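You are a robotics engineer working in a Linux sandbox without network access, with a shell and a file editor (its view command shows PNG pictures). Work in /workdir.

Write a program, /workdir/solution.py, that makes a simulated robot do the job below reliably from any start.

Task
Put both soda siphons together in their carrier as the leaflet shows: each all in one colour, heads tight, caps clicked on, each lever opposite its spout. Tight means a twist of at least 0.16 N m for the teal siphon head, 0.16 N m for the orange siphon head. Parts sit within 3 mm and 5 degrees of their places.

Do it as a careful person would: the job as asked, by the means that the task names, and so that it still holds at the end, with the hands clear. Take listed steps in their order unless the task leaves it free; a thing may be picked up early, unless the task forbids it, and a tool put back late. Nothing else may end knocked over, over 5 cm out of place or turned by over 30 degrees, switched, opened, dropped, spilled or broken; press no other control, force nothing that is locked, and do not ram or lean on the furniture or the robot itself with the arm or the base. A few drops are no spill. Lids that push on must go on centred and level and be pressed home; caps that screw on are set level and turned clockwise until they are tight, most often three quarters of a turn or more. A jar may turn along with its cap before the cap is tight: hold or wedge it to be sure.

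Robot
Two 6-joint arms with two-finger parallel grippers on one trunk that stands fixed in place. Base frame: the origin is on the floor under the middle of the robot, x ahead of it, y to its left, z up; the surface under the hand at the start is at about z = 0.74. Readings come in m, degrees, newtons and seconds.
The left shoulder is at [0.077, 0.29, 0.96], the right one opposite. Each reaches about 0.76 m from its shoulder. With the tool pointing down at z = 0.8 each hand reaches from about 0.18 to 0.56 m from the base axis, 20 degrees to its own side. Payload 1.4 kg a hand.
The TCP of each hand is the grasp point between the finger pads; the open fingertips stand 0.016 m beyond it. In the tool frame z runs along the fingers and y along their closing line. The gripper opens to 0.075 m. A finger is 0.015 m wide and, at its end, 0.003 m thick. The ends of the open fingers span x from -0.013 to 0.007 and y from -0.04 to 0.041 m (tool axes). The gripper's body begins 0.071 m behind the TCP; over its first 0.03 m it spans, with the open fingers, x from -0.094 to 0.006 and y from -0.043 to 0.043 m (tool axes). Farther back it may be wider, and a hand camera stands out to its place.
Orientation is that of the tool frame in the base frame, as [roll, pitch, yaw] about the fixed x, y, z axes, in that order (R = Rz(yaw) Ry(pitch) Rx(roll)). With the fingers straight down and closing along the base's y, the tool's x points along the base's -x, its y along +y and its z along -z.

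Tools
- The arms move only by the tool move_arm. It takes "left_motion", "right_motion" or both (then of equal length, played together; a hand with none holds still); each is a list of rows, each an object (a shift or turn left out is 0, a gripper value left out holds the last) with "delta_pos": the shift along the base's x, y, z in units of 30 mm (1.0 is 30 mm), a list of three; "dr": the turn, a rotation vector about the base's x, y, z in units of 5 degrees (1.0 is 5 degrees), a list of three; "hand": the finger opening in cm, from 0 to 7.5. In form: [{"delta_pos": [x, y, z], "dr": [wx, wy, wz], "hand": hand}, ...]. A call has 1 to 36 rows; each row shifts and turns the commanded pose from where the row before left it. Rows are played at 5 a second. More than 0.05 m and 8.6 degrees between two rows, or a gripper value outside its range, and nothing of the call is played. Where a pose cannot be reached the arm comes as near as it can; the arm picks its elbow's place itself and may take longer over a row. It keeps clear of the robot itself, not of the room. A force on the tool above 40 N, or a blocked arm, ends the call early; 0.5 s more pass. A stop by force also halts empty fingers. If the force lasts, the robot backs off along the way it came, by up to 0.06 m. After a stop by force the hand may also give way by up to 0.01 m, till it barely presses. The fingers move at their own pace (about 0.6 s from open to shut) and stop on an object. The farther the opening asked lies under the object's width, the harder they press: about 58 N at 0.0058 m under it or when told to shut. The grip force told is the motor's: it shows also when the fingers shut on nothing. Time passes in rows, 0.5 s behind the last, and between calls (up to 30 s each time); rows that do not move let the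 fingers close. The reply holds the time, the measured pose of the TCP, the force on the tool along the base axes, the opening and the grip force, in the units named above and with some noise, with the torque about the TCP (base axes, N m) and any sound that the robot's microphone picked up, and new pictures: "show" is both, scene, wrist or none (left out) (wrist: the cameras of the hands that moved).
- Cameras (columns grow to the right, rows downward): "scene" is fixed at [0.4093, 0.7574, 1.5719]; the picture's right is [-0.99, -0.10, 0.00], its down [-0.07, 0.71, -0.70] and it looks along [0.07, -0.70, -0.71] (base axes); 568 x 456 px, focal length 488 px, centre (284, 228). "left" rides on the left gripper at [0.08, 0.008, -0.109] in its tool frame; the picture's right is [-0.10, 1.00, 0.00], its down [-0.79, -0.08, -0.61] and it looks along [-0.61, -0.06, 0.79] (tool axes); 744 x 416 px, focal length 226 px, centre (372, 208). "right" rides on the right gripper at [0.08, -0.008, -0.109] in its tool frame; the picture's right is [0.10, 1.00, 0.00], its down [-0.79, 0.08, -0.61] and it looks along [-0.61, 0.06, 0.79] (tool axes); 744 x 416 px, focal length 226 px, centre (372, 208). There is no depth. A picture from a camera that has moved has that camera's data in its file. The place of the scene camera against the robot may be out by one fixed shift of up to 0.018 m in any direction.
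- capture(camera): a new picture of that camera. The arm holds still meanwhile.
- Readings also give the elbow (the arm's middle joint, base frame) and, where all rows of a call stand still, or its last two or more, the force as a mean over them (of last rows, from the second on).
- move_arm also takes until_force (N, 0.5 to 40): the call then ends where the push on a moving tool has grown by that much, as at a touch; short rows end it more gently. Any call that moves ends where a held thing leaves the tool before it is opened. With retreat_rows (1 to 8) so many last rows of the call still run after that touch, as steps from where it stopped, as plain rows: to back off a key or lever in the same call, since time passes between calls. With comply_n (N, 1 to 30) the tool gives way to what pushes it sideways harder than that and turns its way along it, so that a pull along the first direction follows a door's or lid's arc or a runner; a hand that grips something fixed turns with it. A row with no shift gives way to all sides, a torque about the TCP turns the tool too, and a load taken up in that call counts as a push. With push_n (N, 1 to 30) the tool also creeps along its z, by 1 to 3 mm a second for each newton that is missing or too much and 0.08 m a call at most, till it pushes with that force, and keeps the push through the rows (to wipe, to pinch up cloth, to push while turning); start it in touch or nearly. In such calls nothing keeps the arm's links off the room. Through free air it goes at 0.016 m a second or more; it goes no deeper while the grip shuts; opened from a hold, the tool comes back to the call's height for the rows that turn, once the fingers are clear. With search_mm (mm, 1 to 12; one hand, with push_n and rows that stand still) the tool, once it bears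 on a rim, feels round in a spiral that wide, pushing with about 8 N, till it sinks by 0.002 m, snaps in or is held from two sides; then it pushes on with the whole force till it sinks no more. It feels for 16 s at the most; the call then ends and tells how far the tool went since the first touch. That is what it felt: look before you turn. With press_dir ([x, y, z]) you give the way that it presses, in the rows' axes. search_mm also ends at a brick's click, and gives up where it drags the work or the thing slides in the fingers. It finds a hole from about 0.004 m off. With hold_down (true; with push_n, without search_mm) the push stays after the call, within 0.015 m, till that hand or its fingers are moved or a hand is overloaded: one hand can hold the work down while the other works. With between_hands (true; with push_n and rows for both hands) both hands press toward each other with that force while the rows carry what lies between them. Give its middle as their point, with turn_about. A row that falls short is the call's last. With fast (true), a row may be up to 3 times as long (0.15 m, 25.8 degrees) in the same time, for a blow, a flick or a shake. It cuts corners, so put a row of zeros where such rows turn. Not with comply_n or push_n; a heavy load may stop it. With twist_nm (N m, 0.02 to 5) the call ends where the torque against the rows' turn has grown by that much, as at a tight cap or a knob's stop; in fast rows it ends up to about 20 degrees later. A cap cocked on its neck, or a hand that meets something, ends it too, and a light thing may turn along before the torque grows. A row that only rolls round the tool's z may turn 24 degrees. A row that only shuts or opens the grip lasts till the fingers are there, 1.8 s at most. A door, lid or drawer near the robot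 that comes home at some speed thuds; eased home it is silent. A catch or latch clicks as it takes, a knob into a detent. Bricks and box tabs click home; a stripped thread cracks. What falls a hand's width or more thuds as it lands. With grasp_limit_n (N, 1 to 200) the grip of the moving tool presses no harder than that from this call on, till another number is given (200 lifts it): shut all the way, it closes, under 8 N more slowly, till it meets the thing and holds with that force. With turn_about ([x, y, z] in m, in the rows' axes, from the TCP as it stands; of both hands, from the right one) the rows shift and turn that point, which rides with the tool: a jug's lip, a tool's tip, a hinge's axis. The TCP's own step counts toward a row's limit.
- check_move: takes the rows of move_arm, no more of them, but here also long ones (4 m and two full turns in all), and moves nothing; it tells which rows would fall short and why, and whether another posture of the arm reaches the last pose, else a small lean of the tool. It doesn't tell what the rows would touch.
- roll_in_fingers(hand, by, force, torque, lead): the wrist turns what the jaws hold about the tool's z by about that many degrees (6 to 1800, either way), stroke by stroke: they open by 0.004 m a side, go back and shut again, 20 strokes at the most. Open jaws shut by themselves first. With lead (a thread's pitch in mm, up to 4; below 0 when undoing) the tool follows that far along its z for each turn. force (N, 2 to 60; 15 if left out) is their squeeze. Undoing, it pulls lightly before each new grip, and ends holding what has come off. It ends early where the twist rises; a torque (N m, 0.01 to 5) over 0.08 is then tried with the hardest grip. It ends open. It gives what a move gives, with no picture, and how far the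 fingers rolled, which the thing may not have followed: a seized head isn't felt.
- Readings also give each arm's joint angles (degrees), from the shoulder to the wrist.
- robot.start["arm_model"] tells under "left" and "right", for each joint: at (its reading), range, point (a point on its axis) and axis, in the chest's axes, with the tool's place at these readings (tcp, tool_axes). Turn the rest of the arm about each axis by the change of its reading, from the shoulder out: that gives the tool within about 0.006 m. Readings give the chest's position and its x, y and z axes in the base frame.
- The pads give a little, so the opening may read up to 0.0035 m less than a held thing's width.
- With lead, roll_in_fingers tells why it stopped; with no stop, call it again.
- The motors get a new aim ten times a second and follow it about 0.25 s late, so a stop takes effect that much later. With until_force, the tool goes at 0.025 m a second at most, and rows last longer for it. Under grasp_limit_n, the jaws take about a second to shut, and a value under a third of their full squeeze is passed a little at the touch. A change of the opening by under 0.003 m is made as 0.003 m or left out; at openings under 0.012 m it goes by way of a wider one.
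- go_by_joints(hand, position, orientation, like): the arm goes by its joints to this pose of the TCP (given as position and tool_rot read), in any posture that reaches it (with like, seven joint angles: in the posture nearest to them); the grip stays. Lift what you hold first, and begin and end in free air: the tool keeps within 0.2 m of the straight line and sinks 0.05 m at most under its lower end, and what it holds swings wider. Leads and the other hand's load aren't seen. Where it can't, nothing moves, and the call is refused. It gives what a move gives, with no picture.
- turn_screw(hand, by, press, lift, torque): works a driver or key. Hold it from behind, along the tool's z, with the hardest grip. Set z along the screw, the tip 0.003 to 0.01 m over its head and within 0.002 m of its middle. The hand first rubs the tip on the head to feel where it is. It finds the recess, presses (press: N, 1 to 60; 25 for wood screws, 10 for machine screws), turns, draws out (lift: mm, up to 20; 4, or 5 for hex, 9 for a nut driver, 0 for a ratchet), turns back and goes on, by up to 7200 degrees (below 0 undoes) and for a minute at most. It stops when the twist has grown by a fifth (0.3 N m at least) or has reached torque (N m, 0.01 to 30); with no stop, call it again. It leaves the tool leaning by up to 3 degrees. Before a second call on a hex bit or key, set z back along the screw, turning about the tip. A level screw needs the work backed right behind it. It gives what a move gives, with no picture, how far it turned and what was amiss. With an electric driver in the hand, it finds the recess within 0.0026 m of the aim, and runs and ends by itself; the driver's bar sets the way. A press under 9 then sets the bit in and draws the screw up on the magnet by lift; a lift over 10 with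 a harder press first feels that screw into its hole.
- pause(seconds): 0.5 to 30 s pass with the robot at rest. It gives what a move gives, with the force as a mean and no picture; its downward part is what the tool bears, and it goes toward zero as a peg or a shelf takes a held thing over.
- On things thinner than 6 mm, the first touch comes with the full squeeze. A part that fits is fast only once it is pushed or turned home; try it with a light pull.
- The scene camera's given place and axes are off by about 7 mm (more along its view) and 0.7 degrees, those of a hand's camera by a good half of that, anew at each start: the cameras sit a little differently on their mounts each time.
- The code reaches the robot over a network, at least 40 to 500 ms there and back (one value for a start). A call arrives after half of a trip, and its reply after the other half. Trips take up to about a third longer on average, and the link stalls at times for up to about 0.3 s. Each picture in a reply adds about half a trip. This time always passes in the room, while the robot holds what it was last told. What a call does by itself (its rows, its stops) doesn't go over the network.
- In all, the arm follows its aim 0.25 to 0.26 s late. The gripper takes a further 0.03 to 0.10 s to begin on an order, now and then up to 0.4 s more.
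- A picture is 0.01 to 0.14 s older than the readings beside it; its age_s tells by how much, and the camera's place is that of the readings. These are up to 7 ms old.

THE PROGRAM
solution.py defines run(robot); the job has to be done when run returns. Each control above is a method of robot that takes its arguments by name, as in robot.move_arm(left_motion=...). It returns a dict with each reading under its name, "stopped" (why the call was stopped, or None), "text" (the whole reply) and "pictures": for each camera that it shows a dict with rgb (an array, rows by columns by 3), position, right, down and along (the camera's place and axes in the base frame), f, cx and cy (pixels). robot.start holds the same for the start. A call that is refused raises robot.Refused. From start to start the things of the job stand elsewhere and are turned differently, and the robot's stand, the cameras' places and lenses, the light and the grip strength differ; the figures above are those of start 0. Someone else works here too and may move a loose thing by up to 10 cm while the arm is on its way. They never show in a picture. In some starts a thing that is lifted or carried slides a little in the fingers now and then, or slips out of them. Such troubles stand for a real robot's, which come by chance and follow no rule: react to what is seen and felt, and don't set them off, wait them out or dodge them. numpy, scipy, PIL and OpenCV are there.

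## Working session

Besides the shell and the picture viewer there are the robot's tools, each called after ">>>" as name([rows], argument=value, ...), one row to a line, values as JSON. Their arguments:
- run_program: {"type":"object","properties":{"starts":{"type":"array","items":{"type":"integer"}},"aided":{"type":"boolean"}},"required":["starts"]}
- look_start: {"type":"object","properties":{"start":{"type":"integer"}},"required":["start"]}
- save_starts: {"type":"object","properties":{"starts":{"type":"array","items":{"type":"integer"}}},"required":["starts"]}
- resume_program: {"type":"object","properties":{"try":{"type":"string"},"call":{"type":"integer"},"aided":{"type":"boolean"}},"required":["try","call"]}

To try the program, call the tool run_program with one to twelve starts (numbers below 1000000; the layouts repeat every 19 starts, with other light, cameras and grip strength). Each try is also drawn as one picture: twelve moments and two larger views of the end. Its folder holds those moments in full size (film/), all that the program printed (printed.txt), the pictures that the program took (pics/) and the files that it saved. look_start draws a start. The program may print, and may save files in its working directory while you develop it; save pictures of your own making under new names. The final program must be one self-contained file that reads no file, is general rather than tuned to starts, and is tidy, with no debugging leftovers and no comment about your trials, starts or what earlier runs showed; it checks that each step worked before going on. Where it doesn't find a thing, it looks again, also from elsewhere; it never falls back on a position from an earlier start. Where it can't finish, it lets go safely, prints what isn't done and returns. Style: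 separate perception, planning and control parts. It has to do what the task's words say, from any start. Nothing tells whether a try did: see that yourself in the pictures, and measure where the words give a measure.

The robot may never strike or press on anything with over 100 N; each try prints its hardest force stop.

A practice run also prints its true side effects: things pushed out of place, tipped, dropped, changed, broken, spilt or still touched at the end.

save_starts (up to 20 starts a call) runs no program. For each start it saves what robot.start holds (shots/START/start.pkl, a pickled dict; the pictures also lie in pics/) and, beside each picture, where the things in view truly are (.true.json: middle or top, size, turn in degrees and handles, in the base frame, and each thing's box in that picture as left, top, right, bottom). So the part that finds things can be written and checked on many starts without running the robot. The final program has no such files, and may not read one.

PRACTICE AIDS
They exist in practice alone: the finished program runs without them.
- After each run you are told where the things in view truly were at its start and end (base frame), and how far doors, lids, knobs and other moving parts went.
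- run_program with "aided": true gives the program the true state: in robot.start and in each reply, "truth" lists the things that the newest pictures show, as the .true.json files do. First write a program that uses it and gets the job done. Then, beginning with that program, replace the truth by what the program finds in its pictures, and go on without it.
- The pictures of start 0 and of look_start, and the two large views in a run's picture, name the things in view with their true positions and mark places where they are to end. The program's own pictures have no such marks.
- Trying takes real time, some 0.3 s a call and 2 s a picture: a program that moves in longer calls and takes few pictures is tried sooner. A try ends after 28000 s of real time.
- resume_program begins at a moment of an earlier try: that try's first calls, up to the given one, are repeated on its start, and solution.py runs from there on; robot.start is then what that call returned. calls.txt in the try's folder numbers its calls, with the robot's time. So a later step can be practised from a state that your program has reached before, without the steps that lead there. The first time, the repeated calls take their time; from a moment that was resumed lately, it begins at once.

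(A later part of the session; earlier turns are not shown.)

```bash
cd /workdir && cat src/control.py src/parts.py src/find.py
```

```text
# ======================================================================================
# Control: one arm
# ======================================================================================

class Setback(Exception):
    """Something didn't go as planned; the step may be tried anew."""


def eased(rows):
    """Fractions of a way, row by row: speeding up over three rows, and slowing down over the last three."""
    middles = np.arange(rows) + 0.5
    speeds = np.minimum(np.minimum(middles, rows - middles), 3)
    return np.cumsum(speeds) / speeds.sum()


def row_lengths(postures):
    """How many rows of the longest kind each step between these postures would fill."""
    tools = forward(np.array(postures))
    steps = mismatch(tools[:-1], tools[1:])
    return np.maximum(norm(steps[:, :3], axis=1) / 0.046, norm(steps[:, 3:], axis=1) / (8 * DEG))


class Arm:
    """Drives an arm joint by joint. Each joint is a spring with dry friction, so its command has to lead it."""
    STIFFNESS = np.array([80, 80, 80, 10, 10, 10.0])
    FRICTION = np.array([[0.45, 0.47, 0.2, 0.58, 0.64, 0.68], [0, 0.11, 0.14, 0.41, 0.65, 0]]) * DEG  # unloaded, and for each N m
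    BREAKAWAY, KICK_GAIN = np.array([1.1, 1.1, 0.85, 0.75, 0.75, 0.7]), np.array([2.4, 1.8, 2.4, 2.4, 2.4, 2.4])
    WAYS, SUBSETS = np.array([[1], [-1]]), np.array(list(itertools.product((0, 1), repeat=6)))[1:]

    def __init__(self, robot, world, hand):
        self.robot, self.world, self.hand = robot, world, hand
        self.leads, self.kicks = self.WAYS * np.ones(6), self.WAYS * self.BREAKAWAY  # for both ways, in units of the friction
        self.command, self.heard, self.shut, self.opening = hand.reading.copy(), '', False, hand.gap
        self.grip_gap = 0.0  # the fingers' gap when they were last shut
        self.clear_height = 0.0  # straight below this, the hand is down among things

    def friction(self, reading):
        return self.FRICTION[0] + self.FRICTION[1] * abs(weight_torques(reading))

    def yielding(self, force, reading=None):
        """How far the joints' commands must lie off for the tool to exert a force."""
        frames = self.hand.frames(self.hand.reading if reading is None else reading)
        return joint_twists(frames, frames[6, :3, 3])[:3].T @ force / self.STIFFNESS

    @property
    def burden(self):
        load = self.world.load_of(self.hand)
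        return UP * (0 if load is None else WEIGHTS[load.kind])

    @property
    def slack(self):
        """The commands' offset at which no joint creeps."""
        return self.leads.mean(0) * self.friction(self.hand.reading) + self.yielding(self.burden)

    def call(self, method, path=None, **arguments):
        try:
            reply = method(**arguments)
        except self.robot.Refused as refusal:
            raise Setback(f'a move of the {self.hand.name} was refused: {refusal}') from refusal
        self.hand.follow(reply, path)
        self.world.other(self.hand).follow(reply)
        self.heard += ''.join(line for line in reply['text'].split('\n') if line.startswith('heard'))
        return reply

    def wait(self, seconds):
        return self.call(self.robot.pause, seconds=seconds)

    def reset_command(self):
        """Makes the robot's own command the pose at which the hand is; it drifts over many calls, and after a stop it isn't known."""
        reply, side = self.wait(0.5), self.hand.side
        self.command = self.hand.joints_in(reply)
        self.call(self.robot.go_by_joints, hand=side, position=reply[f'{side}_position'], orientation=reply[f'{side}_tool_rot'],
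                  like=reply[f'{side}_joint angles'])

    def play(self, rows, path=None, **options):
        reply = self.call(self.robot.move_arm, path, **{f'{self.hand.side}_motion': rows}, **options)
        if reply['stopped'] or 'out of reach' in reply['text']:
            for load in self.world.loads() if 'left the tool' in (reply['stopped'] or '') else ():
                load.lose()
            self.reset_command()
            raise Setback(reply['stopped'] or f"the {self.hand.name} can't reach there")
        return reply

    def send(self, commands, path, gap=None):
        """Plays joint commands as rows, split up where a row would be too long."""
        stations = [self.command]
        for command, length in zip(commands, row_lengths([self.command, *commands])):
            stations += list(np.linspace(stations[-1], command, 2 + int(length))[1:])
        for first in range(0, len(stations) - 1, 36):
            own = np.array(stations[first:first + 37])
            steps = mismatch(forward(own[:-1]), forward(own[1:])) / six(0.03, 5 * DEG)
            rows = [{'delta_pos': step[:3].tolist(), 'dr': step[3:].tolist()} for step in steps]
            if gap is not None:
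                rows[0]['hand'], self.shut, self.opening = float(np.clip(100 * gap, 0, 7.5)), False, gap
            reply = self.play(rows, path)
            self.command = own[-1]
        return reply

    def leading(self, path):
        """The commands that draw the joints along a path, the way each one turns at last, and how far."""
        if not np.isfinite(path).all():
            raise Setback(f"the {self.hand.name} can't reach there")
        start, burden = self.hand.reading, self.burden
        moving = np.ptp(np.vstack([start, path]), axis=0) > 0.3 * DEG
        commands, way, turned_at = [], np.zeros(6), start
        for k, q in enumerate(path):
            ahead = path[min(k + 2, len(path) - 1)] - (path[k - 1] if k else start)
            new_way = np.where(moving & (abs(ahead) > 0.1 * DEG), np.sign(ahead), way)
            kick, turned_at = 1 + 0.3 * (new_way != way), np.where(new_way != way, q, turned_at)
            way = new_way
            lead = self.leads.mean(0) + way * kick * (self.leads[0] - self.leads[1]) / 2
            commands.append(np.where(moving, q, start) + lead * self.friction(q) + self.yielding(burden, q))
        return np.array(commands), way, abs(path[-1] - turned_at)

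    def run(self, path, gap=None, free=True):
        """Follows joint readings row by row. In free air, what is left of the way corrects the leads."""
        commands, way, last_stretch = self.leading(path)
        self.send([*commands, commands[-1], commands[-1], np.where(way != 0, path[-1], self.hand.reading) + self.slack], path, gap)
        miss = path[-1] - self.hand.reading
        if free and abs(miss).max() > 4 * DEG:
            self.reset_command()
            raise Setback(f"the {self.hand.name} didn't get there")
        if free:
            self.leads += 0.25 * (miss / self.friction(path[-1])).clip(-0.6, 0.6) * (last_stretch > 2 * DEG) * (way == self.WAYS)

    def bear_down(self, path, pushes):
        """Follows joint readings while pushing down by so much in each row. Returns the torque about z at their end.

        The robot stops an arm that lags too far behind its command, sooner in a call's last row.
        """
        gives = np.array([self.yielding(-UP, q) for q in path])
        lags = np.array([row_lengths([q, q + give])[0] for q, give in zip(path, gives)])
        pushes = np.minimum(pushes, np.append(np.full(len(path) - 1, 4.3), 2.0) / lags)
        reply = self.send(self.leading(path)[0] + gives * pushes[:, None], path)
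        self.send([self.hand.reading + self.slack], [self.hand.reading])
        return reply[f'{self.hand.side}_wrist_torque'][2]

    def press(self, force):
        """Pushes down with about that force for a moment."""
        pushes = force * np.array([0.3, 0.6, 0.85, 1, 1, 1, 0.6, 0.25])
        self.bear_down(np.tile(self.hand.reading, (len(pushes), 1)), pushes)

    def follow_route(self, route, gap=None):
        path, self.clear_height = [self.hand.reading], 0.0
        for q in route:
            rows = 3 + int(max(10 * row_lengths(np.linspace(path[-1], q, 9)).max(), span(path[-1], q) / 0.04))
            path += list(path[-1] + np.outer(eased(rows), q - path[-1]))
        self.run(np.array(path[1:]), gap)

    def glide(self, tool, step=0.012, **options):
        """Moves the tool along a straight line, by about `step` in each row."""
        way = mismatch(self.hand.T, tool)
        rows = 2 + int(max(norm(way[:3]), 0.15 * norm(way[3:])) / step)
        self.run(self.hand.readings_for(between(self.hand.T, tool, eased(rows))), **options)

    def pulse(self, turns):
        """Turns joints by about so much with one short kick, and learns how hard they need to be kicked."""
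        start, ways, friction = self.hand.reading, np.sign(turns) == self.WAYS, self.friction(self.hand.reading)

        def strength(turned):
            return np.sign(turns) * self.KICK_GAIN * np.sqrt(np.maximum(turned * np.sign(turns), 0) / friction)

        kick = friction * ((self.kicks * ways).sum(0) + strength(turns))
        self.send([start + self.slack + kick, start + self.slack + turns], [start + turns])
        self.kicks = self.kicks + ways * np.clip(0.4 * (strength(turns) - strength(self.hand.reading - start)), -0.15, 0.15)
        self.kicks = self.WAYS * np.clip(self.WAYS * self.kicks, self.BREAKAWAY - 0.5, self.BREAKAWAY + 0.8)

    def error(self, tool, point, tolerance, axes=np.eye(3)):
        """What is left of the way to `tool` at a point that rides with it, and the joints' effects, in tolerances."""
        T = self.hand.T
        weights = block_diag(axes.T, axes.T) / tolerance[:, None]
        miss = mismatch(pose(point), tool @ inverse(T) @ pose(point))
        return weights @ miss, weights @ joint_twists(self.hand.frames(self.hand.reading), point)

    def trim(self, tool, tolerance, point=None, axes=np.eye(3), pulses=12):
        """Nudges the tool to within a tolerance of a pose, each time with those joints that promise most."""
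        held = np.zeros(3) if point is None else carry(inverse(self.hand.T), point)
        for _ in range(pulses):
            miss, J = self.error(tool, carry(self.hand.T, held), tolerance, axes)
            if abs(miss).max() < 1:
                return True
            effects, options = (J * J).sum(0), []
            for used in self.SUBSETS:
                turns = np.linalg.solve((J * used).T @ (J * used) + np.diag(0.1 * effects), (J * used).T @ miss)
                left = miss - J @ turns
                options.append((left @ left + effects @ (0.1 * turns ** 2 + used * (0.07 * DEG) ** 2), turns))
            turns = min(options, key=lambda option: option[0])[1]
            if span(turns, 0) > 0.014:
                self.glide(tool)
            else:
                self.pulse(turns)
        return abs(self.error(tool, carry(self.hand.T, held), tolerance, axes)[0]).max() < 1

    def fingers(self, gap, force=None):
        """Opens the fingers to a gap, or shuts them with a force."""
        self.shut, self.opening = force is not None, gap or self.opening
        self.play([{'hand': float(np.clip(100 * gap, 0, 7.5))}], **({'grasp_limit_n': force} if self.shut else {}))
        self.grip_gap = self.hand.gap

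    def check_grip(self):
        load = self.world.load_of(self.hand)
        if load is not None and self.hand.gap < 0.4 * self.grip_gap:
            load.lose()
            raise Setback(f'the {load.name} has slipped out of the fingers')
# ======================================================================================
# Models: the parts and the robot
# ======================================================================================

POCKET_Y, POCKET_FLOOR, STAND_HOLE, STAND_FLOOR = 0.062, 0.012, 0.032, 0.008
PROFILES = {
    'bottle': [(0, 0), (35.2, 0), (37.9, 3), (37.9, 78), (37, 87), (34, 95), (28.5, 102), (20.7, 108), (15.8, 114), (15.8, 138),
               (14.7, 139), (14.7, 153.6), (14, 155), (9.2, 155), (9.2, 10), (0, 10)],
    'seal': [(4.5, 0), (7.5, 0), (8.7, 2), (8.7, 7), (13.5, 7), (13.5, 15), (5.8, 15), (4.5, 13.5)],
    'tube': [(0, 0), (4, 0), (4, 130), (9, 130), (9, 142), (0, 142)],
    'head': [(15.4, 0), (20.6, 0), (20.6, 30.9), (17.7, 35.5), (16.6, 37.8), (16.6, 46.3), (12.6, 46.3), (12.6, 55.8), (6.5, 55.8),
             (6.5, 37), (15.4, 37)],
    'pin': [(0, 0), (5.2, 0), (5.8, 1.1), (5.8, 21.4), (7.8, 21.4), (7.8, 30.9), (7.4, 32), (0, 32)],
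    'cap': [(13, 0), (16.8, 0), (16.8, 22.2), (11.9, 27.1), (0, 27.1), (0, 23), (13, 23)],
}
SPOUT = [(17, 0, 31.1), (33, 0, 33.4), (44.6, 0, 27.3), (48, 0, 16.2)]
LEVER = [(-13, 20.1), (-30.7, 21.1), (-45.5, 12.5)]
LEAFLET = (420, 297, 27)
# How a part can rest on the table, the usual way first: its lean from upright, and the turns about its own axis that go with it.
RESTS = {'carrier': [(0, None)], 'stand': [(0, None)], 'bottle': [(0, None), (90, [0])], 'seal': [(0, None), (180, None), (90, [0])],
         'tube': [(87.8, [0])], 'head': [(90, [75, -75]), (107, [69, -69]), (0, None)], 'pin': [(0, None), (180, None), (85, [0])],
         'cap': [(0, None), (180, None), (90, [105, -105])]}
ROUND = ('bottle', 'seal', 'tube', 'pin')
WEIGHTS = {'bottle': 1.0, 'seal': 0, 'tube': 0, 'head': 0.4, 'pin': 0.2, 'cap': 0.1}


def part_shape(kind, colour):
    """A part stands on z = 0; a head's spout points along x, and a cap's lever the other way."""
    if kind == 'carrier':
        pockets = [Lathe(colour, [(0, 12), (39.4, 12), (39.4, 45), (0, 45)], shift(y=y)) for y in (POCKET_Y, -POCKET_Y)]
        return Shape([box(colour, (-55, 55), (-122, 122), (0, 45))], pockets)
    if kind == 'stand':
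        return Shape([box(colour, (-55, 55), (-35, 35), (0, 8)), box(colour, (-55, 55), (-20, 20), (8, 58))])
    if kind == 'leaflet':
        w, h, lean = LEAFLET
        return Shape([box(colour, (0, 4), (-w / 2, w / 2), (0, h), turn('y', lean * DEG))])
    solids = [Lathe(colour, PROFILES[kind])]
    if kind == 'head':
        solids += [rod('steel', a, b, 3.7) for a, b in zip(SPOUT, SPOUT[1:])]
    if kind == 'cap':
        solids += [Hull('steel', [(x, y, z + t) for x, z in ends for y in (-5, 5) for t in (0, 3)]) for ends in zip(LEVER, LEVER[1:])]
    return Shape(solids)


def resting(shape, lean, spin=0.0):
    """The pose of a shape that rests on the table, with the middle of its axis over the origin."""
    T = turn('y', lean * DEG) @ turn('z', spin * DEG) @ shift(z=-shape.middle[2])
    return shift(z=TABLE - carry(T, shape.solids[0].skin)[:, 2].min()) @ T


# Cuts through a finger: z, the far edge's x, and the thickness at the near and the far edge.
FINGER = [(16, -4.4, 2.2, 2.2), (12, -9.7, 3, 3), (-11, -27, 7.05, 4), (-27, -40, 13.7, 7), (-40, -57, 19, 12), (-51, -82, 23.5, 18)]
FINGER_NEAR = 6.2


def finger_shape(sign):
    cuts = [[(x, sign * y, z) for x, thick in ((FINGER_NEAR, near), (far_x, far)) for y in (0, thick)] for z, far_x, near, far in FINGER]
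    return Shape([Hull('black', a + b) for a, b in zip(cuts, cuts[1:])] + [box('black', (-88, 6), (0, sign * 23.5), (-68, -51))])


FINGERS = {sign: finger_shape(sign) for sign in (1, -1)}
PALM = Shape([box('black', (-94, 6), (-46, 46), (-101, -62)), rod('black', (-44, 0, -200), (-44, 0, -101), 32)])
CAMERA_BODY = Shape([box('black', (-12, 12), (-15, 15), (-31, 0), shift(0.08, 0, -0.109) @ turn('y', -37.7 * DEG)),
                     rod('black', (-20, 0, -135), (88, 0, -125), 9)])
WALL = Shape([box('paint', (-400, 1200), (-200, -20), (600, 1600))])
# The arm's links as rods: the joint that carries one, its ends and its radius.
RODS = [(1, (0, 0, 20), (0, 0, 300), 48), (2, (-25, 0, 58), (245, 0, 60), 40), (3, (0, 0, -100), (0, 0, 30), 40),
        (3, (0, 0, -74), (85, 0, -74), 34)]
LINKS = [(joint, Shape([rod('black', a, b, radius)])) for joint, a, b, radius in RODS]
# ======================================================================================
# Perception: finding things
# ======================================================================================

TABLE_X, TABLE_WIDTH = (0.17, 0.95), 1.33
HIGHLIGHT = cv2.getStructuringElement(cv2.MORPH_ELLIPSE, (27, 27))  # gaps in a glossy thing's colour, at the scale of matching


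class Finder:
    """Looks for things on the table in some views, wherever nothing else is known to be."""
    CLEAR_SPIN, NUDGES = 15, np.arange(-3.75, 4, 0.5) * DEG

    def __init__(self, world, views):
        self.world, self.views = world, views
        for view in views:
            view.T = view.camera.T

    def uncovered(self, view, thing):
        """255 where the picture shows neither the robot nor another known thing."""
        cover = view.robot_cover.copy()
        for other in self.world.things:
            if other.rides_on(thing) and other.colour not in GREYS:
                cover[view.masks[other.colour] > 127] = 255
            elif other in self.world.known() and other not in (thing, self.world.leaflet):
                view.paint(cover, other.shape.solids, other.T)
        return 255 - cv2.dilate(cover, np.ones((3, 3), np.uint8))

    @staticmethod
    def match(view, free, thing, T, slack):
        """Slides the silhouette up to `slack` pixels over its colour: the best score, the share in view, the slide."""
        pixels, depths = view.project(carry(T, thing.shape.skin[::7]))
        if not view.shows(pixels, depths).any() or depths.min() < 0.03:
            return 0.0, 0.0, np.zeros(2)
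        extent = np.ptp(pixels, axis=0)
        scale = min(3.0, 44 / extent.max())
        corner, size = pixels.min(0) - 6 / scale, (extent * scale).astype(int) + 13
        inside = np.zeros(size[::-1], np.uint8)
        view.paint(inside, [s for s in thing.shape.solids if s.colour == thing.colour], T, corner, scale, 1)
        ring = cv2.dilate(inside, np.ones((7, 7), np.uint8)) - inside
        pad = int(slack * scale) + 1
        warp = np.column_stack([np.eye(2) * scale, (0.5 - corner) * scale - 0.5 + pad])
        mask, free = (cv2.warpAffine(image, warp, tuple(size + 2 * pad)) / np.float32(255) for image in (view.patches(thing.colour), free))
        if thing.colour not in GREYS:
            mask = (mask + cv2.morphologyEx(mask, cv2.MORPH_CLOSE, HIGHLIGHT) * 3) / 4
        seen = cv2.matchTemplate(free, inside.astype(np.float32), cv2.TM_CCORR)
        scores = cv2.matchTemplate(mask * free, (2.0 * inside - 0.8 * ring).astype(np.float32), cv2.TM_CCORR) - seen
        best, area = np.unravel_index(scores.argmax(), scores.shape), max(1, inside.sum())
        weight = min(1.0, math.sqrt(area) / scale / 20)
        return weight * scores[best] / area, weight * seen[best] / area, (np.array(best[::-1]) - pad) / scale

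    def possible(self, view, point):
        leaflet = self.world.leaflet
        back = inverse(leaflet.T)
        return (TABLE_X[0] < point[0] < TABLE_X[1] and -0.06 < point[1] - self.world.table_edge < TABLE_WIDTH
                and not (leaflet.found and leaflet.shape.hides(carry(back, [point]), carry(back, view.T[:3, 3]))[0]))

    def guesses(self, view, free, thing, near):
        """For each patch of the thing's colour and each way to rest, the poses that fit the patch best."""
        patches = cv2.morphologyEx((view.patches(thing.colour) & free > 127).astype(np.uint8), cv2.MORPH_CLOSE, np.ones((3, 3), np.uint8))
        _, _, stats, middles = cv2.connectedComponentsWithStats(patches)
        for (_, _, width, height, area), pixel in zip(stats[1:], middles[1:]):
            for lean, spins in RESTS[thing.kind][:None if thing.upset else 1]:
                rest = resting(thing.shape, lean, spins[0] if spins else 0)
                spot = view.at_height(pixel, carry(rest, thing.shape.middle)[2])
                span = np.ptp(thing.shape.solids[0].skin, axis=0).mean() * view.f / view.project(spot)[1]
                if area < max(8, 0.1 * span ** 2) or not self.possible(view, spot) or near and norm(spot[:2] - near[0][:2]) > near[1]:
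                    continue
                trials = []
                for yaw in range(0, 360, 4 if thing.kind == 'tube' else 15) if spins else range(0, 180, 6) if thing.kind in ('carrier', 'stand') else [0]:
                    T = shift(*spot[:2]) @ turn('z', yaw * DEG) @ rest
                    score, _, slide = self.match(view, free, thing, T, max(width, height, span) / 2)
                    trials.append((score, pose(view.at_height(pixel + slide, spot[2]) - spot) @ T))
                trials.sort(key=lambda trial: -trial[0])
                yield from (T for score, T in trials[:4] if score > 0.03)

    def agreement(self, frees, thing, T):
        """How well all the views bear out a pose, from -1 to 1."""
        results = [self.match(view, free, thing, T, 1.5 + 2 * MM * view.f / norm(T[:3, 3] - view.T[:3, 3]))
                   for view, free in zip(self.views, frees)]
        return sum(result[0] for result in results) / (0.3 + sum(result[1] for result in results))

    def candidates(self, thing, near):
        """Poses on the table that differ in place or in how the axis points, the best supported first: each with its agreement and its view."""
        frees = [self.uncovered(view, thing) for view in self.views]
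        guesses = [(T, self.agreement(frees, thing, T), view) for view, free in zip(self.views, frees) for T in self.guesses(view, free, thing, near)]
        chosen = []
        for guess in sorted(guesses, key=lambda guess: -guess[1]):
            if all(angle_between(guess[0][:3, 2], T[:3, 2]) > 12 * DEG or norm((guess[0] - T)[:2, 3]) > 0.015 for T, _, _ in chosen):
                chosen.append(guess)
        return [guess for guess in chosen[:16] if guess[1] > 0.6 * chosen[0][1]]

    def place(self, thing, T, view):
        spread = six((6 * MM, 6 * MM, 0), (0, 0, 8 * DEG)) + (abs(T[2, 2]) < 0.5) * six(0.2 * MM, 2 * DEG)
        thing.reset(T, spread, Thing.SLIDES, camera=view.camera)

    def trial(self, thing, T, view):
        """The share of the thing's edges that the views show once it is fitted from this pose."""
        belief, edges = self.world.belief, np.array([0.0, 10.0])
        x, P = belief.x.copy(), belief.P.copy()
        self.place(thing, T, view)
        views = sorted(self.views, key=lambda other: norm(T[:3, 3] - other.T[:3, 3]) / other.f)[:4]
        for other in views:
            self.world.fit(other, [thing])
        for other in views:
            for sighting in self.world.fit(other, [thing]).values():
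                edges += sighting.outline.spacing * np.array([np.sum(sighting.clear / (1 + (sighting.misses / 0.7) ** 2)), len(sighting.outline)])
        belief.x, belief.P, thing.found = x, P, False
        for other in views:
            other.T = other.camera.T
        return edges[0] / edges[1]

    def find(self, thing, near=None):
        """Puts a thing where the views show it. If they only hint at a place, that is returned; `near` is a point and a radius."""
        thing.found = False
        candidates = self.candidates(thing, near)
        good = [(self.with_spin(thing, T), view) for T, agreement, view in candidates if agreement > (0.15 if thing.kind == 'pin' else 0.25)]
        if good:
            small = thing.upset or thing.shape.radius < 0.06
            self.place(thing, *(max(good, key=lambda guess: self.trial(thing, *guess)) if small and len(good) > 1 else good[0]))
        return [carry(T, thing.shape.middle) for T, agreement, _ in candidates[:not good] if agreement > 0.05]

    def spin_scores(self, thing, T, spins):
        """How well the spout or lever lies on edges in the pictures at each of these turns about the axis, and at nudges from it."""
        metal, body = Shape(thing.shape.solids[1:]), Shape(thing.shape.solids[:1])
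        others = [(other.shape, other.T, 0) for other in self.world.known() if other is not thing]
        scores, offsets, poses = np.zeros((len(spins), len(self.NUDGES))), np.arange(-7, 7.1, 0.5), T @ turn('z', spins)
        for view in self.views:
            outlines = [Outline(view, metal, spun, 50) for spun in poses]
            drop_hidden(view, outlines, [(body, T, 0), *others, *view.robot_bodies])
            for row, outline, spun in zip(scores, outlines, poses):
                outline.keep(outline.rim | (thing.kind == 'cap'))
                if len(outline):
                    moves = np.outer(outline.slopes(view, spun)[1] @ adjoint(T)[:, 5], self.NUDGES).clip(-5, 5)
                    places = np.stack(np.broadcast_arrays(2 * (moves - offsets[0]), np.arange(len(outline))[:, None]), -1)
                    row += outline.spacing * (sample(outline.ridges(view, offsets), places) - 0.2).sum(0)
        return scores

    def spin_error(self, thing):
        """By how much a head or cap is turned about its own axis from where it is believed to be, and whether that shows clearly."""
        spins = np.arange(-176, 180, 8) * DEG
        scores, errors = self.spin_scores(thing, thing.T, spins).ravel(), np.add.outer(spins, self.NUDGES).ravel()
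        merits = scores - np.minimum((errors / (2 * DEG)) ** 2, self.CLEAR_SPIN) - abs(errors)
        weights = np.exp((merits - merits.max()) / 3) * (abs(errors - errors[merits.argmax()]) < 10 * DEG)
        error = np.average(errors, weights=weights)
        return error, scores[merits.argmax()] > self.CLEAR_SPIN and np.average((errors - error) ** 2, weights=weights) < (0.7 * DEG) ** 2

    def with_spin(self, thing, T):
        """Completes a pose that was found by colour alone; of two ways round, a fixture keeps the nearer."""
        if thing.kind in ('carrier', 'stand'):
            return T @ turn('z', math.pi * (T[:3, 0] @ thing.T[:3, 0] < 0))
        if thing.kind in ROUND:
            return T
        spins = np.arange(0, 360, 8) * DEG
        if abs(T[2, 2]) < 0.5:
            lean = angle_between(T[:3, 2], UP) / DEG
            spins = np.array(min(RESTS[thing.kind], key=lambda rest: abs(rest[0] - lean))[1]) * DEG
            T = T @ turn('z', math.pi - heading(T[2, :2] * [1, -1]))
        return T @ turn('z', spins[self.spin_scores(thing, T, spins).max(1).argmax()])

    def leaflet_pose(self):
        """The pose at which the leaflet's rim has light paper inside and something darker outside."""
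        width, height, lean = LEAFLET
        t = np.linspace(0.03, 0.97, 10)[:, None]
        corners = np.array([(0, -width / 2, 0), (0, -width / 2, height), (0, width / 2, height), (0, width / 2, 0)]) * MM
        sides = list(zip(corners, np.roll(corners, -1, 0)))
        rim = np.vstack([a + t * (b - a) for a, b in sides])
        outward = np.repeat([unit(np.cross(b - a, (-1, 0, 0))) for a, b in sides], len(t), 0)
        best, spans = np.array([0.75, 0, 0]), np.array([0.2, 0.5, 40 * DEG])
        for step in (0.02, 0.008, 0.003):
            trials = best + np.array(list(itertools.product(*(np.arange(-s, s + 1e-6, d) for s, d in zip(spans, np.array([1, 1, 4]) * step)))))
            poses = shift(trials[:, 0], trials[:, 1], TABLE) @ turn('z', trials[:, 2]) @ turn('y', lean * DEG)
            scores = np.zeros(len(trials))
            for view in self.views:
                light = cv2.GaussianBlur(view.light, (0, 0), 1.5)
                (inner, depths), (outer, _) = (view.project(carry(poses, rim + sign * step * outward)) for sign in (-0.7, 0.7))
                clear = view.shows(inner, depths) & view.shows(outer, depths) & (sample(view.robot_cover, outer) == 0)
                inner, outer = sample(light, inner), sample(light, outer)
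                scores += (clear * (inner > 110) * (np.clip((inner - outer) / 35, -1, 1) - 0.3)).sum(1) - 0.3 * (clear * (inner <= 110)).sum(1)
            best, spans = trials[scores.argmax()], np.array([2, 2, 8]) * step
        return shift(best[0], best[1], TABLE) @ turn('z', best[2])

    def table_edge(self):
        """The y at which the light table gives way to the dark wall, or None if that isn't in view."""
        ys, xs = np.arange(-0.95, -0.4, 0.004), np.arange(0.26, 0.85, 0.02)
        scores = np.zeros(len(ys))
        for view in self.views:
            strips = np.stack(np.broadcast_arrays(xs, np.append(ys + 0.015, ys - 0.015)[:, None], TABLE), -1)
            pixels, depths = view.project(strips)
            clear = np.logical_and(*np.split(view.shows(pixels, depths) & (sample(view.robot_cover, pixels) == 0), 2))
            inner, outer = np.split(sample(view.rgb, pixels).mean(-1), 2)
            scores += (clear * np.clip((inner - outer) / (inner + 1), -0.4, 0.4)).sum(1) / (0.2 + abs(view.T[1, 3] + 0.6))
        return ys[scores.argmax()] if scores.max() > 3 else None
```

```bash
cd /workdir && cat src/world.py
```

```text
# ======================================================================================
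# Perception: the joint estimate
# ======================================================================================

class Belief:
    """Small corrections x to all frames and to the arms' readings, with their joint covariance P."""

    def __init__(self):
        self.x, self.P = np.zeros(0), np.zeros((0, 0))

    def add(self, spreads, means=0.0):
        slot = slice(len(self.x), len(self.x) + len(spreads))
        self.x, self.P = np.append(self.x, np.zeros(len(spreads)) + means), np.pad(self.P, (0, len(spreads)))
        self.P[slot, slot] = np.diag(np.square(spreads))
        return slot

    def weigh(self, prior, J, info, pull):
        """One Gauss-Newton step from `prior` with evidence on J x. Returns the covariance that would follow."""
        PJ = self.P @ J.T
        gain = np.linalg.solve((np.eye(len(J)) + info @ J @ PJ).T, PJ.T).T
        self.x = prior + gain @ (pull + info @ J @ (self.x - prior))
        P = self.P - gain @ info @ PJ.T
        return (P + P.T) / 2

    def observe(self, J, miss, spread):
        info = np.diag(1 / np.square(spread))
        self.P = self.weigh(self.x, J, info, info @ miss)

    def rewrite(self, slot, rows):
        """The corrections in a slot become the given mix of all the old ones."""
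        self.P[slot] = rows @ self.P
        self.P[:, slot] = self.P @ rows.T


def six(shifts, turns):
    return np.r_[np.broadcast_to(shifts, 3), np.broadcast_to(turns, 3)]


class Frame:
    """A pose that is known only roughly, and rides on a parent frame or on the base."""

    def __init__(self, belief, local=np.eye(4), spread=np.zeros(6), parent=None):
        self.belief, self.local, self.parent = belief, local, parent
        self.slot = belief.add(spread)

    @property
    def T(self):
        own = self.local @ displacement(self.belief.x[self.slot])
        return own if self.parent is None else self.parent.T @ own

    def jacobian(self):
        """The frame's twist in the base frame for each unit of the belief's corrections."""
        J = np.zeros((6, len(self.belief.x))) if self.parent is None else self.parent.jacobian()
        J[:, self.slot] += adjoint(self.T)
        return J

    def against(self, other, point):
        """The same for a point of this frame, less that of another frame."""
        return adjoint(pose(-point)) @ (self.jacobian() - (0 if other is None else other.jacobian()))

    def doubt(self, other, point):
        """The spread of the frame's pose against another frame, along the base's axes."""
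        J = self.against(other, point)
        return np.sqrt(abs(((J @ self.belief.P) * J).sum(1)))

    def put(self, T, parent=None):
        """Gives the frame a new mean pose and parent; what is known of its error stays."""
        self.parent, self.local = parent, T if parent is None else inverse(parent.T) @ T
        self.belief.x[self.slot] = 0

    def take_over(self, frame, parent=None):
        """Takes a frame's present pose and error, and from now on rides on `parent`."""
        J = frame.against(parent, np.zeros(3))
        self.put(frame.T, parent)
        self.belief.rewrite(self.slot, adjoint(inverse(self.T)) @ J)

    def rides_on(self, other):
        return self.parent is not None and (self.parent is other or self.parent.rides_on(other))


class Thing(Frame):
    """A part or fixture. Its play is how it can shift and turn unseen: along the base's axes, or a holding tool's."""
    SLIDES, LOOSE, SNUG = six((MM, MM, 0), (0, 0, 1.5 * DEG)), six(MM, 2 * DEG), six((0.2 * MM, 0.2 * MM, 0.05 * MM), 0.1 * DEG)
    IN_GRIP = six((MM, 0.15 * MM, MM), (0.5 * DEG, 2 * DEG, 0.5 * DEG))

    def __init__(self, belief, kind, colour):
        super().__init__(belief)
        self.kind, self.colour, self.shape = kind, colour, part_shape(kind, colour)
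        self.name, self.play = f'{colour} {kind}', self.SLIDES
        self.found = False  # its pose is known
        self.missed = False  # the last good look didn't show it there
        self.upset = False  # it may rest in an unusual way
        self.berths = []  # the holes that it may have dropped into: each a thing, and a pose on that

    @property
    def middle(self):
        return carry(self.T, self.shape.middle)

    def attach(self, parent, play):
        """From now on the thing rides on another frame, or on the base."""
        self.take_over(self, parent)
        self.play = play

    def reset(self, T, spread, play, parent=None, camera=None):
        """Starts afresh with the thing at T. If a camera saw it there on the table, it shares that camera's error."""
        self.put(T, parent)
        J = np.zeros((6, len(self.belief.x)))
        if camera is not None:
            ray, seen = T[:3, 3] - camera.T[:3, 3], camera.against(None, T[:3, 3])
            J[:3], J[5] = seen[:3] - np.outer(ray / min(ray[2], -0.3 * norm(ray)), seen[2]), seen[5]
            J[2] = 0
        self.belief.rewrite(self.slot, adjoint(pose(R=T[:3, :3].T)) @ J)
        self.loosen(spread)
        self.found, self.missed, self.play = True, False, play

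    def loosen(self, spread, pivot=None):
        """Adds to the error, along the axes of the pose `pivot` and about its origin. Spin is tracked only on the table."""
        A = adjoint(inverse(self.T) @ (pose(self.middle) if pivot is None else pivot))
        A[5] *= self.kind not in ROUND and self.parent is None
        self.belief.P[self.slot, self.slot] += (A * np.square(spread)) @ A.T

    def shake(self, amount=1.0):
        """Allows for so much of its play."""
        self.loosen(amount * self.play, self.parent.T if isinstance(self.parent, Hand) else None)

    def lose(self):
        self.attach(None, self.SLIDES)
        self.found, self.upset = False, True

    def supports(self):
        """The things under this one, from the top down."""
        return [self.parent, *self.parent.supports()] if isinstance(self.parent, Thing) else []

    def expect(self, T, spread, frame=None):
        """Takes as evidence that the thing lies at T, a pose that rides on `frame`."""
        self.belief.observe(self.against(frame, T[:3, 3]), mismatch(self.T, T), spread)


class Hand(Frame):
    """Where a tool truly is: the readings, with offsets, give and backlash in the joints, and some wobble."""
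    WOBBLE, BACKLASH = six(0.5 * MM, 0.1 * DEG), 0.15 * DEG
    # For each joint: a fixed offset, give under the arm's weight, slack taken up by weight, and by the last move.
    TYPICAL = np.array([[0, 0, 0, 0, 0, 0], [0, .05, .1, .2, .3, 0], [0, 0, 0, 0, .08, .16], [-.14, -.06, -.02, -.02, -.06, -.06]]) * DEG
    SPREADS = np.array([[1, 1, 1.5, 2.5, 2.5, 2.5], [0, .03, .08, .2, .3, 0], [0, 0, 0, .1, .05, .05], [.05] * 6]) * DEG
    JOINT_SIGNS = {'left': (-1, 1, 1, 1, 1, 1), 'right': (1, 1, 1, 1, -1, -1)}

    def __init__(self, belief, side, reply):
        self.side, self.name = side, f'{side} hand'
        self.foot = Frame(belief, pose(FEET[side]), six(8 * MM, DEG))
        self.errors = belief.add(self.SPREADS.ravel(), self.TYPICAL.ravel())
        self.belief, self.parent, self.slot = belief, self.foot, belief.add(self.WOBBLE)
        self.gap, self.last_way = reply[f'{side}_finger_gap'], np.zeros(6)
        self.take(self.joints_in(reply))
        read = pose(FEET[side]) @ forward(self.reading)
        self.camera = Frame(belief, inverse(read) @ camera_pose(reply['pictures'][side]), six((3 * MM, 3 * MM, 5 * MM), 0.4 * DEG), self)
        self.fingers = [Finger(self, sign) for sign in FINGERS]
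        belief.observe(self.against(None, read[:3, 3])[:3], np.zeros(3), np.full(3, 8 * MM))

    def joints_in(self, reply):
        """The joint readings, refined by the reading of the tool's pose."""
        q = (np.delete(reply[f'{self.side}_joint angles'], 2) - (0, 0, 0, 0, 90, 0)) * self.JOINT_SIGNS[self.side] * DEG
        R = Rotation.from_euler('xyz', reply[f'{self.side}_tool_rot'], degrees=True).as_matrix()
        T, frames = pose(np.subtract(reply[f'{self.side}_position'], FEET[self.side]), R), joint_frames(q)
        weights = six(DEG / MM, 1)
        J = joint_twists(frames, T[:3, 3]) * weights[:, None]
        return q + np.linalg.solve(J.T @ J + np.eye(6), J.T @ (weights * mismatch(frames[6], T)))

    def causes_at(self, q):
        torques = weight_torques(q)
        return np.array([np.ones(6), torques, np.tanh(torques / 0.05), self.last_way])

    def take(self, reading):
        self.reading, self.causes = reading, self.causes_at(reading)

    def offsets(self, causes):
        return (causes * self.belief.x[self.errors].reshape(4, 6)).sum(0)

    def follow(self, reply, path=None):
        """Takes in new readings, after a move along `path` or after holding still."""
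        self.gap, reading = reply[f'{self.side}_finger_gap'], self.joints_in(reply)
        travel = abs(reading - self.reading).max()
        if path is None and travel < 0.15 * DEG:
            return
        q = self.reading
        for later in [] if path is None else path:
            later = np.where(abs(later - reading) > DEG, later, q)
            self.last_way, q = np.clip(self.last_way + (later - q) / self.BACKLASH, -1, 1), later
        self.last_way = np.clip(self.last_way + (reading - q) / self.BACKLASH, -1, 1)
        self.take(reading)
        self.forget_wobble(0.96 * math.exp(-travel / (8 * DEG)))

    def forget_wobble(self, kept):
        self.belief.x[self.slot] *= kept
        self.belief.rewrite(self.slot, kept * np.eye(len(self.belief.x))[self.slot])
        self.belief.P[self.slot, self.slot] += (1 - kept ** 2) * np.diag(self.WOBBLE ** 2)

    @property
    def joints(self):
        return self.reading + self.offsets(self.causes)

    @property
    def local(self):
        return forward(self.joints)

    def frames(self, readings):
        """The true frames of the joints and the tool at other readings."""
        return self.foot.T @ joint_frames(readings + self.offsets(self.causes))

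    def readings_for(self, tools):
        """The readings at which the tool truly is at these poses, or NaN."""
        return joints_for(inverse(self.foot.T) @ tools @ displacement(-self.belief.x[self.slot])) - self.offsets(self.causes)

    def jacobian(self):
        J = super().jacobian()
        J[:, self.errors] += np.tile(joint_twists(self.frames(self.reading), np.zeros(3)), 4) * self.causes.ravel()
        return J

    def bodies(self, reading=None):
        """The arm's own (shape, pose, margin), as it may hide things or be in the way."""
        frames = self.frames(self.reading if reading is None else reading)
        T = frames[6] @ displacement(self.belief.x[self.slot])
        return ([(shape, T @ shift(y=sign * self.gap / 2), 1.5 * MM) for sign, shape in FINGERS.items()]
                + [(PALM, T, 3 * MM), (CAMERA_BODY, T, 3 * MM)] + [(shape, frames[joint], 8 * MM) for joint, shape in LINKS])


class Finger:
    """An empty finger, whose outline tells how the camera sits on the hand."""

    def __init__(self, hand, sign):
        self.hand, self.sign, self.shape, self.jacobian = hand, sign, FINGERS[sign], hand.jacobian

    @property
    def T(self):
        return self.hand.T @ shift(y=self.sign * self.hand.gap / 2)


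class Sighting:
    """What one view tells of one thing."""
    POINT_NOISE, EDGE_BIAS, SHAPE_ERROR = 0.3, 0.2, six(0.12 * MM, 0.15 * DEG)

    def __init__(self, view, thing):
        self.view, self.thing = view, thing
        self.outline = outline = Outline(view, thing.shape, thing.T)
        self.foreshortened = False  # a tube's swing between the fingers hardly shows in their own camera
        if isinstance(thing, Thing) and thing.parent is not None:
            outline.keep(outline.colours != 'steel')
            self.foreshortened = thing.kind == 'tube' and thing.parent.name == f'{view.name} hand'
        if isinstance(thing, Finger) and len(outline):
            backdrop = sample(view.light, outline.across(np.array([10.0])))[:, 0]
            outline.keep(outline.rim & (outline.local[:, 2] > -0.044) & (backdrop > 110))

    def seek(self, P, narrowing):
        """Looks for the outline as far off as it may be. Returns the widest reach, in pixels."""
        outline, T = self.outline, self.thing.T
        outline.pixels = self.view.project(carry(T, outline.local))[0]
        self.J = self.thing.jacobian() - self.view.camera.jacobian()
        slopes = outline.slopes(self.view, T)[1]
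        spreads = np.sqrt(abs(((slopes @ (self.J @ P @ self.J.T)) * slopes).sum(1)))
        self.reach = np.clip(np.minimum(3 * spreads + 1, 18) * narrowing, 1.8, None)
        self.offsets, self.clear = outline.seek_edge(self.view, self.reach)
        wide = (self.reach > 5) & ~np.isin(outline.colours, GREYS)
        if wide.any():
            offsets, clear = outline.seek_colour(self.view, self.reach)
            self.offsets[wide], self.clear[wide] = offsets[wide], clear[wide]
        return self.reach.max()

    def evidence(self, sharpness):
        """Information on the thing's twist against the camera, and the pull on it, less what may be bias."""
        T = self.thing.T
        moved, slopes = self.outline.slopes(self.view, T)
        self.misses = self.offsets - moved
        weights = self.clear / (1 + (self.misses * sharpness / self.reach) ** 2) ** 2
        weights *= min(1, self.outline.spacing / 4) / (self.POINT_NOISE * np.maximum(1, self.reach / 3)) ** 2
        A = np.column_stack([slopes, self.outline.rim])
        bias = np.diag([0] * 6 + [self.EDGE_BIAS])
        bias[:6, :6] = adjoint(pose(carry(T, self.outline.local.mean(0)))) * self.SHAPE_ERROR
        if self.foreshortened:
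            bias = np.column_stack([bias, np.append(adjoint(self.thing.parent.T)[:, 4] * 10 * DEG, 0)])
        info, pull = A.T @ (A * weights[:, None]), A.T @ (weights * self.misses)
        lessen = np.linalg.inv(np.eye(7) + info @ bias @ bias.T)
        return (lessen @ info)[:6, :6], (lessen @ pull)[:6]

    def judge(self):
        """How long the visible rim is, and how much of it has the right colour inside and an edge on it."""
        outline = self.outline
        main = outline.rim & (outline.colours != 'steel')
        self.length = main.sum() * outline.spacing
        inside = outline.within(self.view, np.array([-3.5, -1.5, 0.5])).max(1) > 0.4
        self.coloured = inside[main].mean() if main.any() else 0
        depths = self.view.project(carry(self.thing.T, outline.local))[1]
        self.edged = ((self.clear > 0.1) & (abs(self.misses) < 0.6 + 0.3 * MM * self.view.f / depths))[main].mean() if main.any() else 0
        self.telling = self.length > 45
        self.agrees = self.coloured > 0.55 and self.edged > 0.3
        self.proves = self.agrees and self.length > 20 and (self.edged > 0.5 or outline.colours[0] not in GREYS)


class World:
    """All that is believed about the things and the hands, and the latest views of them."""
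    MEMORY = 14

    def __init__(self, reply):
        self.belief = belief = Belief()
        self.hands = {side: Hand(belief, side, reply) for side in FEET}
        self.cameras = {side: hand.camera for side, hand in self.hands.items()}
        self.cameras['scene'] = Frame(belief, camera_pose(reply['pictures']['scene']), six(14 * MM, 0.6 * DEG))
        self.balances = {name: grey_balance(reply['pictures'][name]) for name in self.cameras}
        self.table_edge = -0.47  # the y of the table's right edge, behind which stands a wall; near till it is seen
        self.views, self.spare_frames = [], [Frame(belief) for _ in range(self.MEMORY)]
        self.leaflet, self.carrier, self.stand = (Thing(belief, *pair) for pair in
                                                  (('leaflet', 'paper'), ('carrier', 'wood'), ('stand', 'brown')))
        self.bottles, self.heads, self.caps = ([Thing(belief, kind, colour) for colour in ('teal', 'orange')]
                                               for kind in ('bottle', 'head', 'cap'))
        self.seals, self.pins, self.tubes = ([Thing(belief, *pair) for _ in range(2)] for pair in
                                             (('seal', 'red'), ('pin', 'brass'), ('tube', 'white')))
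        self.things = [self.leaflet, self.carrier, *self.bottles, self.stand, *self.tubes, *self.heads, *self.caps,
                       *self.seals, *self.pins]
        for tube, sign in zip(self.tubes, (1, -1)):
            tube.berths.append((self.stand, shift(sign * STAND_HOLE, 0, STAND_FLOOR)))
        self.first_guess = belief.x.copy(), belief.P.copy()

    def known(self):
        return [thing for thing in self.things if thing.found and all(support.found for support in thing.supports())]

    def other(self, hand):
        return next(other for other in self.hands.values() if other is not hand)

    def load_of(self, hand):
        return next((thing for thing in self.known() if thing.parent is hand), None)

    def loads(self):
        return [thing for thing in self.known() if isinstance(thing.parent, Hand)]

    def view_of(self, name, picture):
        return View(name, picture, self.cameras[name], self.balances[name])

    def robot_bodies(self, view):
        if view.robot_cover is not None:
            return view.robot_bodies
        return [body for side, hand in self.hands.items() for body in hand.bodies()
                if side != view.name or body[0] in (PALM, *FINGERS.values())]

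    def remember(self, view):
        """Notes with a view where the camera and the robot were, so that it can be searched later."""
        frame = self.spare_frames.pop() if self.spare_frames else self.views.pop(0).camera
        frame.take_over(view.camera)
        view.camera, view.T, view.robot_bodies = frame, frame.T, self.robot_bodies(view)
        view.hands = {hand: (hand.reading, hand.causes, hand.gap) for hand in self.hands.values()}
        view.robot_cover = np.zeros(view.size[::-1], np.uint8)
        for shape, T, _ in view.robot_bodies:
            view.paint(view.robot_cover, shape.solids, T)
        self.views.append(view)

    def sightings(self, view, things):
        sightings = [Sighting(view, thing) for thing in things]
        bodies = [(thing.shape, thing.T, MM) for thing in self.known()] + self.robot_bodies(view)
        if any(isinstance(thing, Finger) for thing in things):
            bodies = [(shape, T, 0) for shape, T, _ in bodies]
        drop_hidden(view, [sighting.outline for sighting in sightings], bodies)
        return [sighting for sighting in sightings if len(sighting.outline) > 5]

    def fit(self, view, things, prior=None):
        """Moves the belief till the outlines of the things lie on the picture's edges."""
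        belief = self.belief
        prior = belief.x.copy() if prior is None else prior
        narrowing, reach, sightings = 1.0, math.inf, []
        while reach > 1.8:
            view.T = view.camera.T
            if reach > 4:
                sightings = self.sightings(view, things)
            if not sightings:
                return {}
            reach = max(sighting.seek(belief.P, narrowing) for sighting in sightings)
            narrowing *= 0.55
            J = np.vstack([sighting.J for sighting in sightings])
            for sharpness in (1.5, 2.5, 3):
                infos, pulls = zip(*(sighting.evidence(sharpness) for sighting in sightings))
                P = belief.weigh(prior, J, block_diag(*infos), np.concatenate(pulls))
                view.T = view.camera.T
        belief.P = P
        for sighting in sightings:
            sighting.judge()
        return {sighting.thing: sighting for sighting in sightings}

    def aim(self, view, things):
        """Fits a camera whose direction is still rough: first tries turns of it for the best overlap of colours."""
        prior = self.belief.x.copy()
        steps = np.arange(-10, 10.1, 1.25) * DEG
        turns = np.array(list(itertools.product(steps, steps, steps[::4] * 0.8)))
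        scores = np.zeros(len(turns))
        view.T = view.camera.T
        for thing in things:
            points = carry(thing.T, thing.shape.skin[::len(thing.shape.skin) // 60])
            seen = carry(pose(R=Rotation.from_rotvec(-turns).as_matrix()) @ inverse(view.T), points)
            pixels = view.centre + view.f * seen[..., :2] / np.maximum(seen[..., 2:], 1e-3)
            blurred = cv2.GaussianBlur(view.masks[thing.colour], (0, 0), 2)
            scores += (sample(blurred, pixels) / 255 * view.shows(pixels, seen[..., 2])).sum(1) * (thing.colour not in GREYS)
        best = turns[np.argmax(scores - 0.03 * (norm(turns, axis=1) / DEG) ** 2)]
        info = np.eye(3) / (0.3 * DEG) ** 2
        self.belief.weigh(prior, view.camera.jacobian()[3:], info, info @ view.T[:3, :3] @ best)
        return self.fit(view, things, prior)

    def track(self, view):
        """Fits a view. A thing that fits badly may have shifted; one that isn't there is left out and marked as missed."""
        belief = self.belief
        things = [thing for thing in self.known() if thing is not self.leaflet]
        fit = self.aim if view.camera.doubt(self.cameras['scene'], view.T[:3, 3])[3:].max() > DEG else self.fit
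        x, P = belief.x.copy(), belief.P.copy()

        def attempt(shifted, absent):
            belief.x, belief.P = x.copy(), P.copy()
            for thing in shifted:
                thing.shake(5)
            return fit(view, [thing for thing in things if thing not in absent])

        first = attempt([], [])
        doubtful = [thing for thing, sighting in first.items() if sighting.telling and sighting.edged < 0.65]
        second = attempt(doubtful, []) if doubtful else {}
        shifted = [thing for thing in doubtful if thing in second and second[thing].edged > max(first[thing].edged + 0.2, 0.55)]
        best = {thing: second[thing] if thing in shifted else first[thing] for thing in first}
        absent = [thing for thing, sighting in best.items() if not sighting.agrees]
        for thing, sighting in best.items():
            if sighting.telling:
                by_edges = thing.parent is None or thing.colour in GREYS and not thing.supports()
                thing.missed = not sighting.agrees if by_edges else sighting.coloured < 0.45
        return attempt(shifted, absent) if doubtful or absent else first

    def take_in(self, view, with_fingers=False):
        if with_fingers and view.name in self.hands:
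            self.fit(view, self.hands[view.name].fingers)
        sightings = self.track(view)
        self.remember(view)
        return sightings

    def go_over(self):
        """Fits the latest views anew, starting from the present estimate, so that no early mistake lingers in it."""
        belief, views, (x, P) = self.belief, self.views, self.first_guess
        self.views, self.spare_frames = [], self.spare_frames + [view.camera for view in views]
        belief.P, pull = P.copy(), np.linalg.pinv(P) @ (x - belief.x)
        for thing in self.known():
            thing.shake(8)
        for view in views:
            for hand, state in view.hands.items():
                hand.reading, hand.causes, hand.gap = state
                hand.forget_wobble(0)
            view.camera, view.robot_cover = self.cameras[view.name], None
            self.take_in(view, with_fingers=True)
        belief.x += belief.P @ pull
```

```bash
cd /workdir && cat t54.py; timeout 500 python3 t54.py 38 39 44 45 46 48 50 51 52 2>&1 | cut -c1-220 | tail -50; ls runs | tail -14
```

```text
"""cap's true spin against the believed one, from take to confirmed"""
exec(open('/workdir/dev.py').read())
for run in sys.argv[1:]:
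    r=Run('029_start'+run);out={}
    for lk in r.looks:
        restore(r.k,lk[3]);r.w.belief.x=lk[4].copy()
        if lk[2]=='scene': continue
        for t in r.w.caps:
            y=[x for x in r.calls[lk[0]][4].get('truth') or [] if x['name'].startswith(t.colour) and x['name'].endswith('cap')]
            if y and t.parent is not None and t.T[2,2]>0.9:
                held=isinstance(t.parent,Hand)
                s=f'{wrap((y[0]["yaw"]-90)*DEG-heading(t.T[:2,0]))/DEG:.0f}'.replace('-0','0')
                L=out.setdefault(t.colour,[])
                if held or not L or 'on' not in L[-1]: L.append(f'{lk[0]}{"" if held else "on"}@{(t.T[2,3]-TABLE)/MM:.0f}:{s}')
    for c,L in out.items(): print(run,c,' '.join(L[-11:]))
38 teal 865@40:-1 868@38:0 870@5:0 892@39:-1 894@241:0 896@223:0 906@217:0 909@217:0 915@204:0 918on@204:0
38 orange 934@38:0 937@42:0 939@5:0 964@38:-1 966@245:0 968@222:0 980@217:-1 991@204:0 994on@204:0
39 teal 664@41:0 690@39:0 692@255:-1 694@232:0 703@218:-1 706@218:-1 718@204:-1 721on@204:-1
39 orange 750@45:-2 752@254:-1 754@225:-1 771@219:-1 778@217:-2 790@204:-1 793on@204:-1
44 teal 821@38:2 824@247:2 826@226:2 841@217:2 847@215:1 863@217:2 879@220:2 895@216:3 903@203:2 906on@203:2
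44 orange 994@218:5 1006@217:5 1019@248:5 1021@227:5 1026@218:5 1038@217:5 1051@250:5 1053@225:5 1058@217:5 1065@204:6 1068on@204:6
45 teal 697@39:0 700@247:1 702@224:1 711@216:0 714@217:0 722@204:0 725on@205:0
45 orange 745@41:0 748@42:0 750@4:0 765@42:1 767@253:1 769@223:1 783@216:6 791@204:6 794on@204:6
46 teal 742@38:1 744@46:0 746@7:0 767@37:0 769@247:0 771@223:0 776@217:0 780@216:0 789@204:0 792on@204:0
46 orange 816@36:-1 818@44:0 820@5:0 838@37:1 840@252:0 842@223:1 849@217:1 858@204:1 861on@204:1
Traceback (most recent call last):
  File "/workdir/t54.py", line 4, in <module>
    r=Run('029_start'+run);out={}
  File "<string>", line 60, in __init__
IndexError: list index out of range
027_start48
027_start50
029_start38
029_start39
029_start41
029_start44
029_start45
029_start46
029_start47
029_start49
029_start51
029_start52
029_start54
029_start56
```

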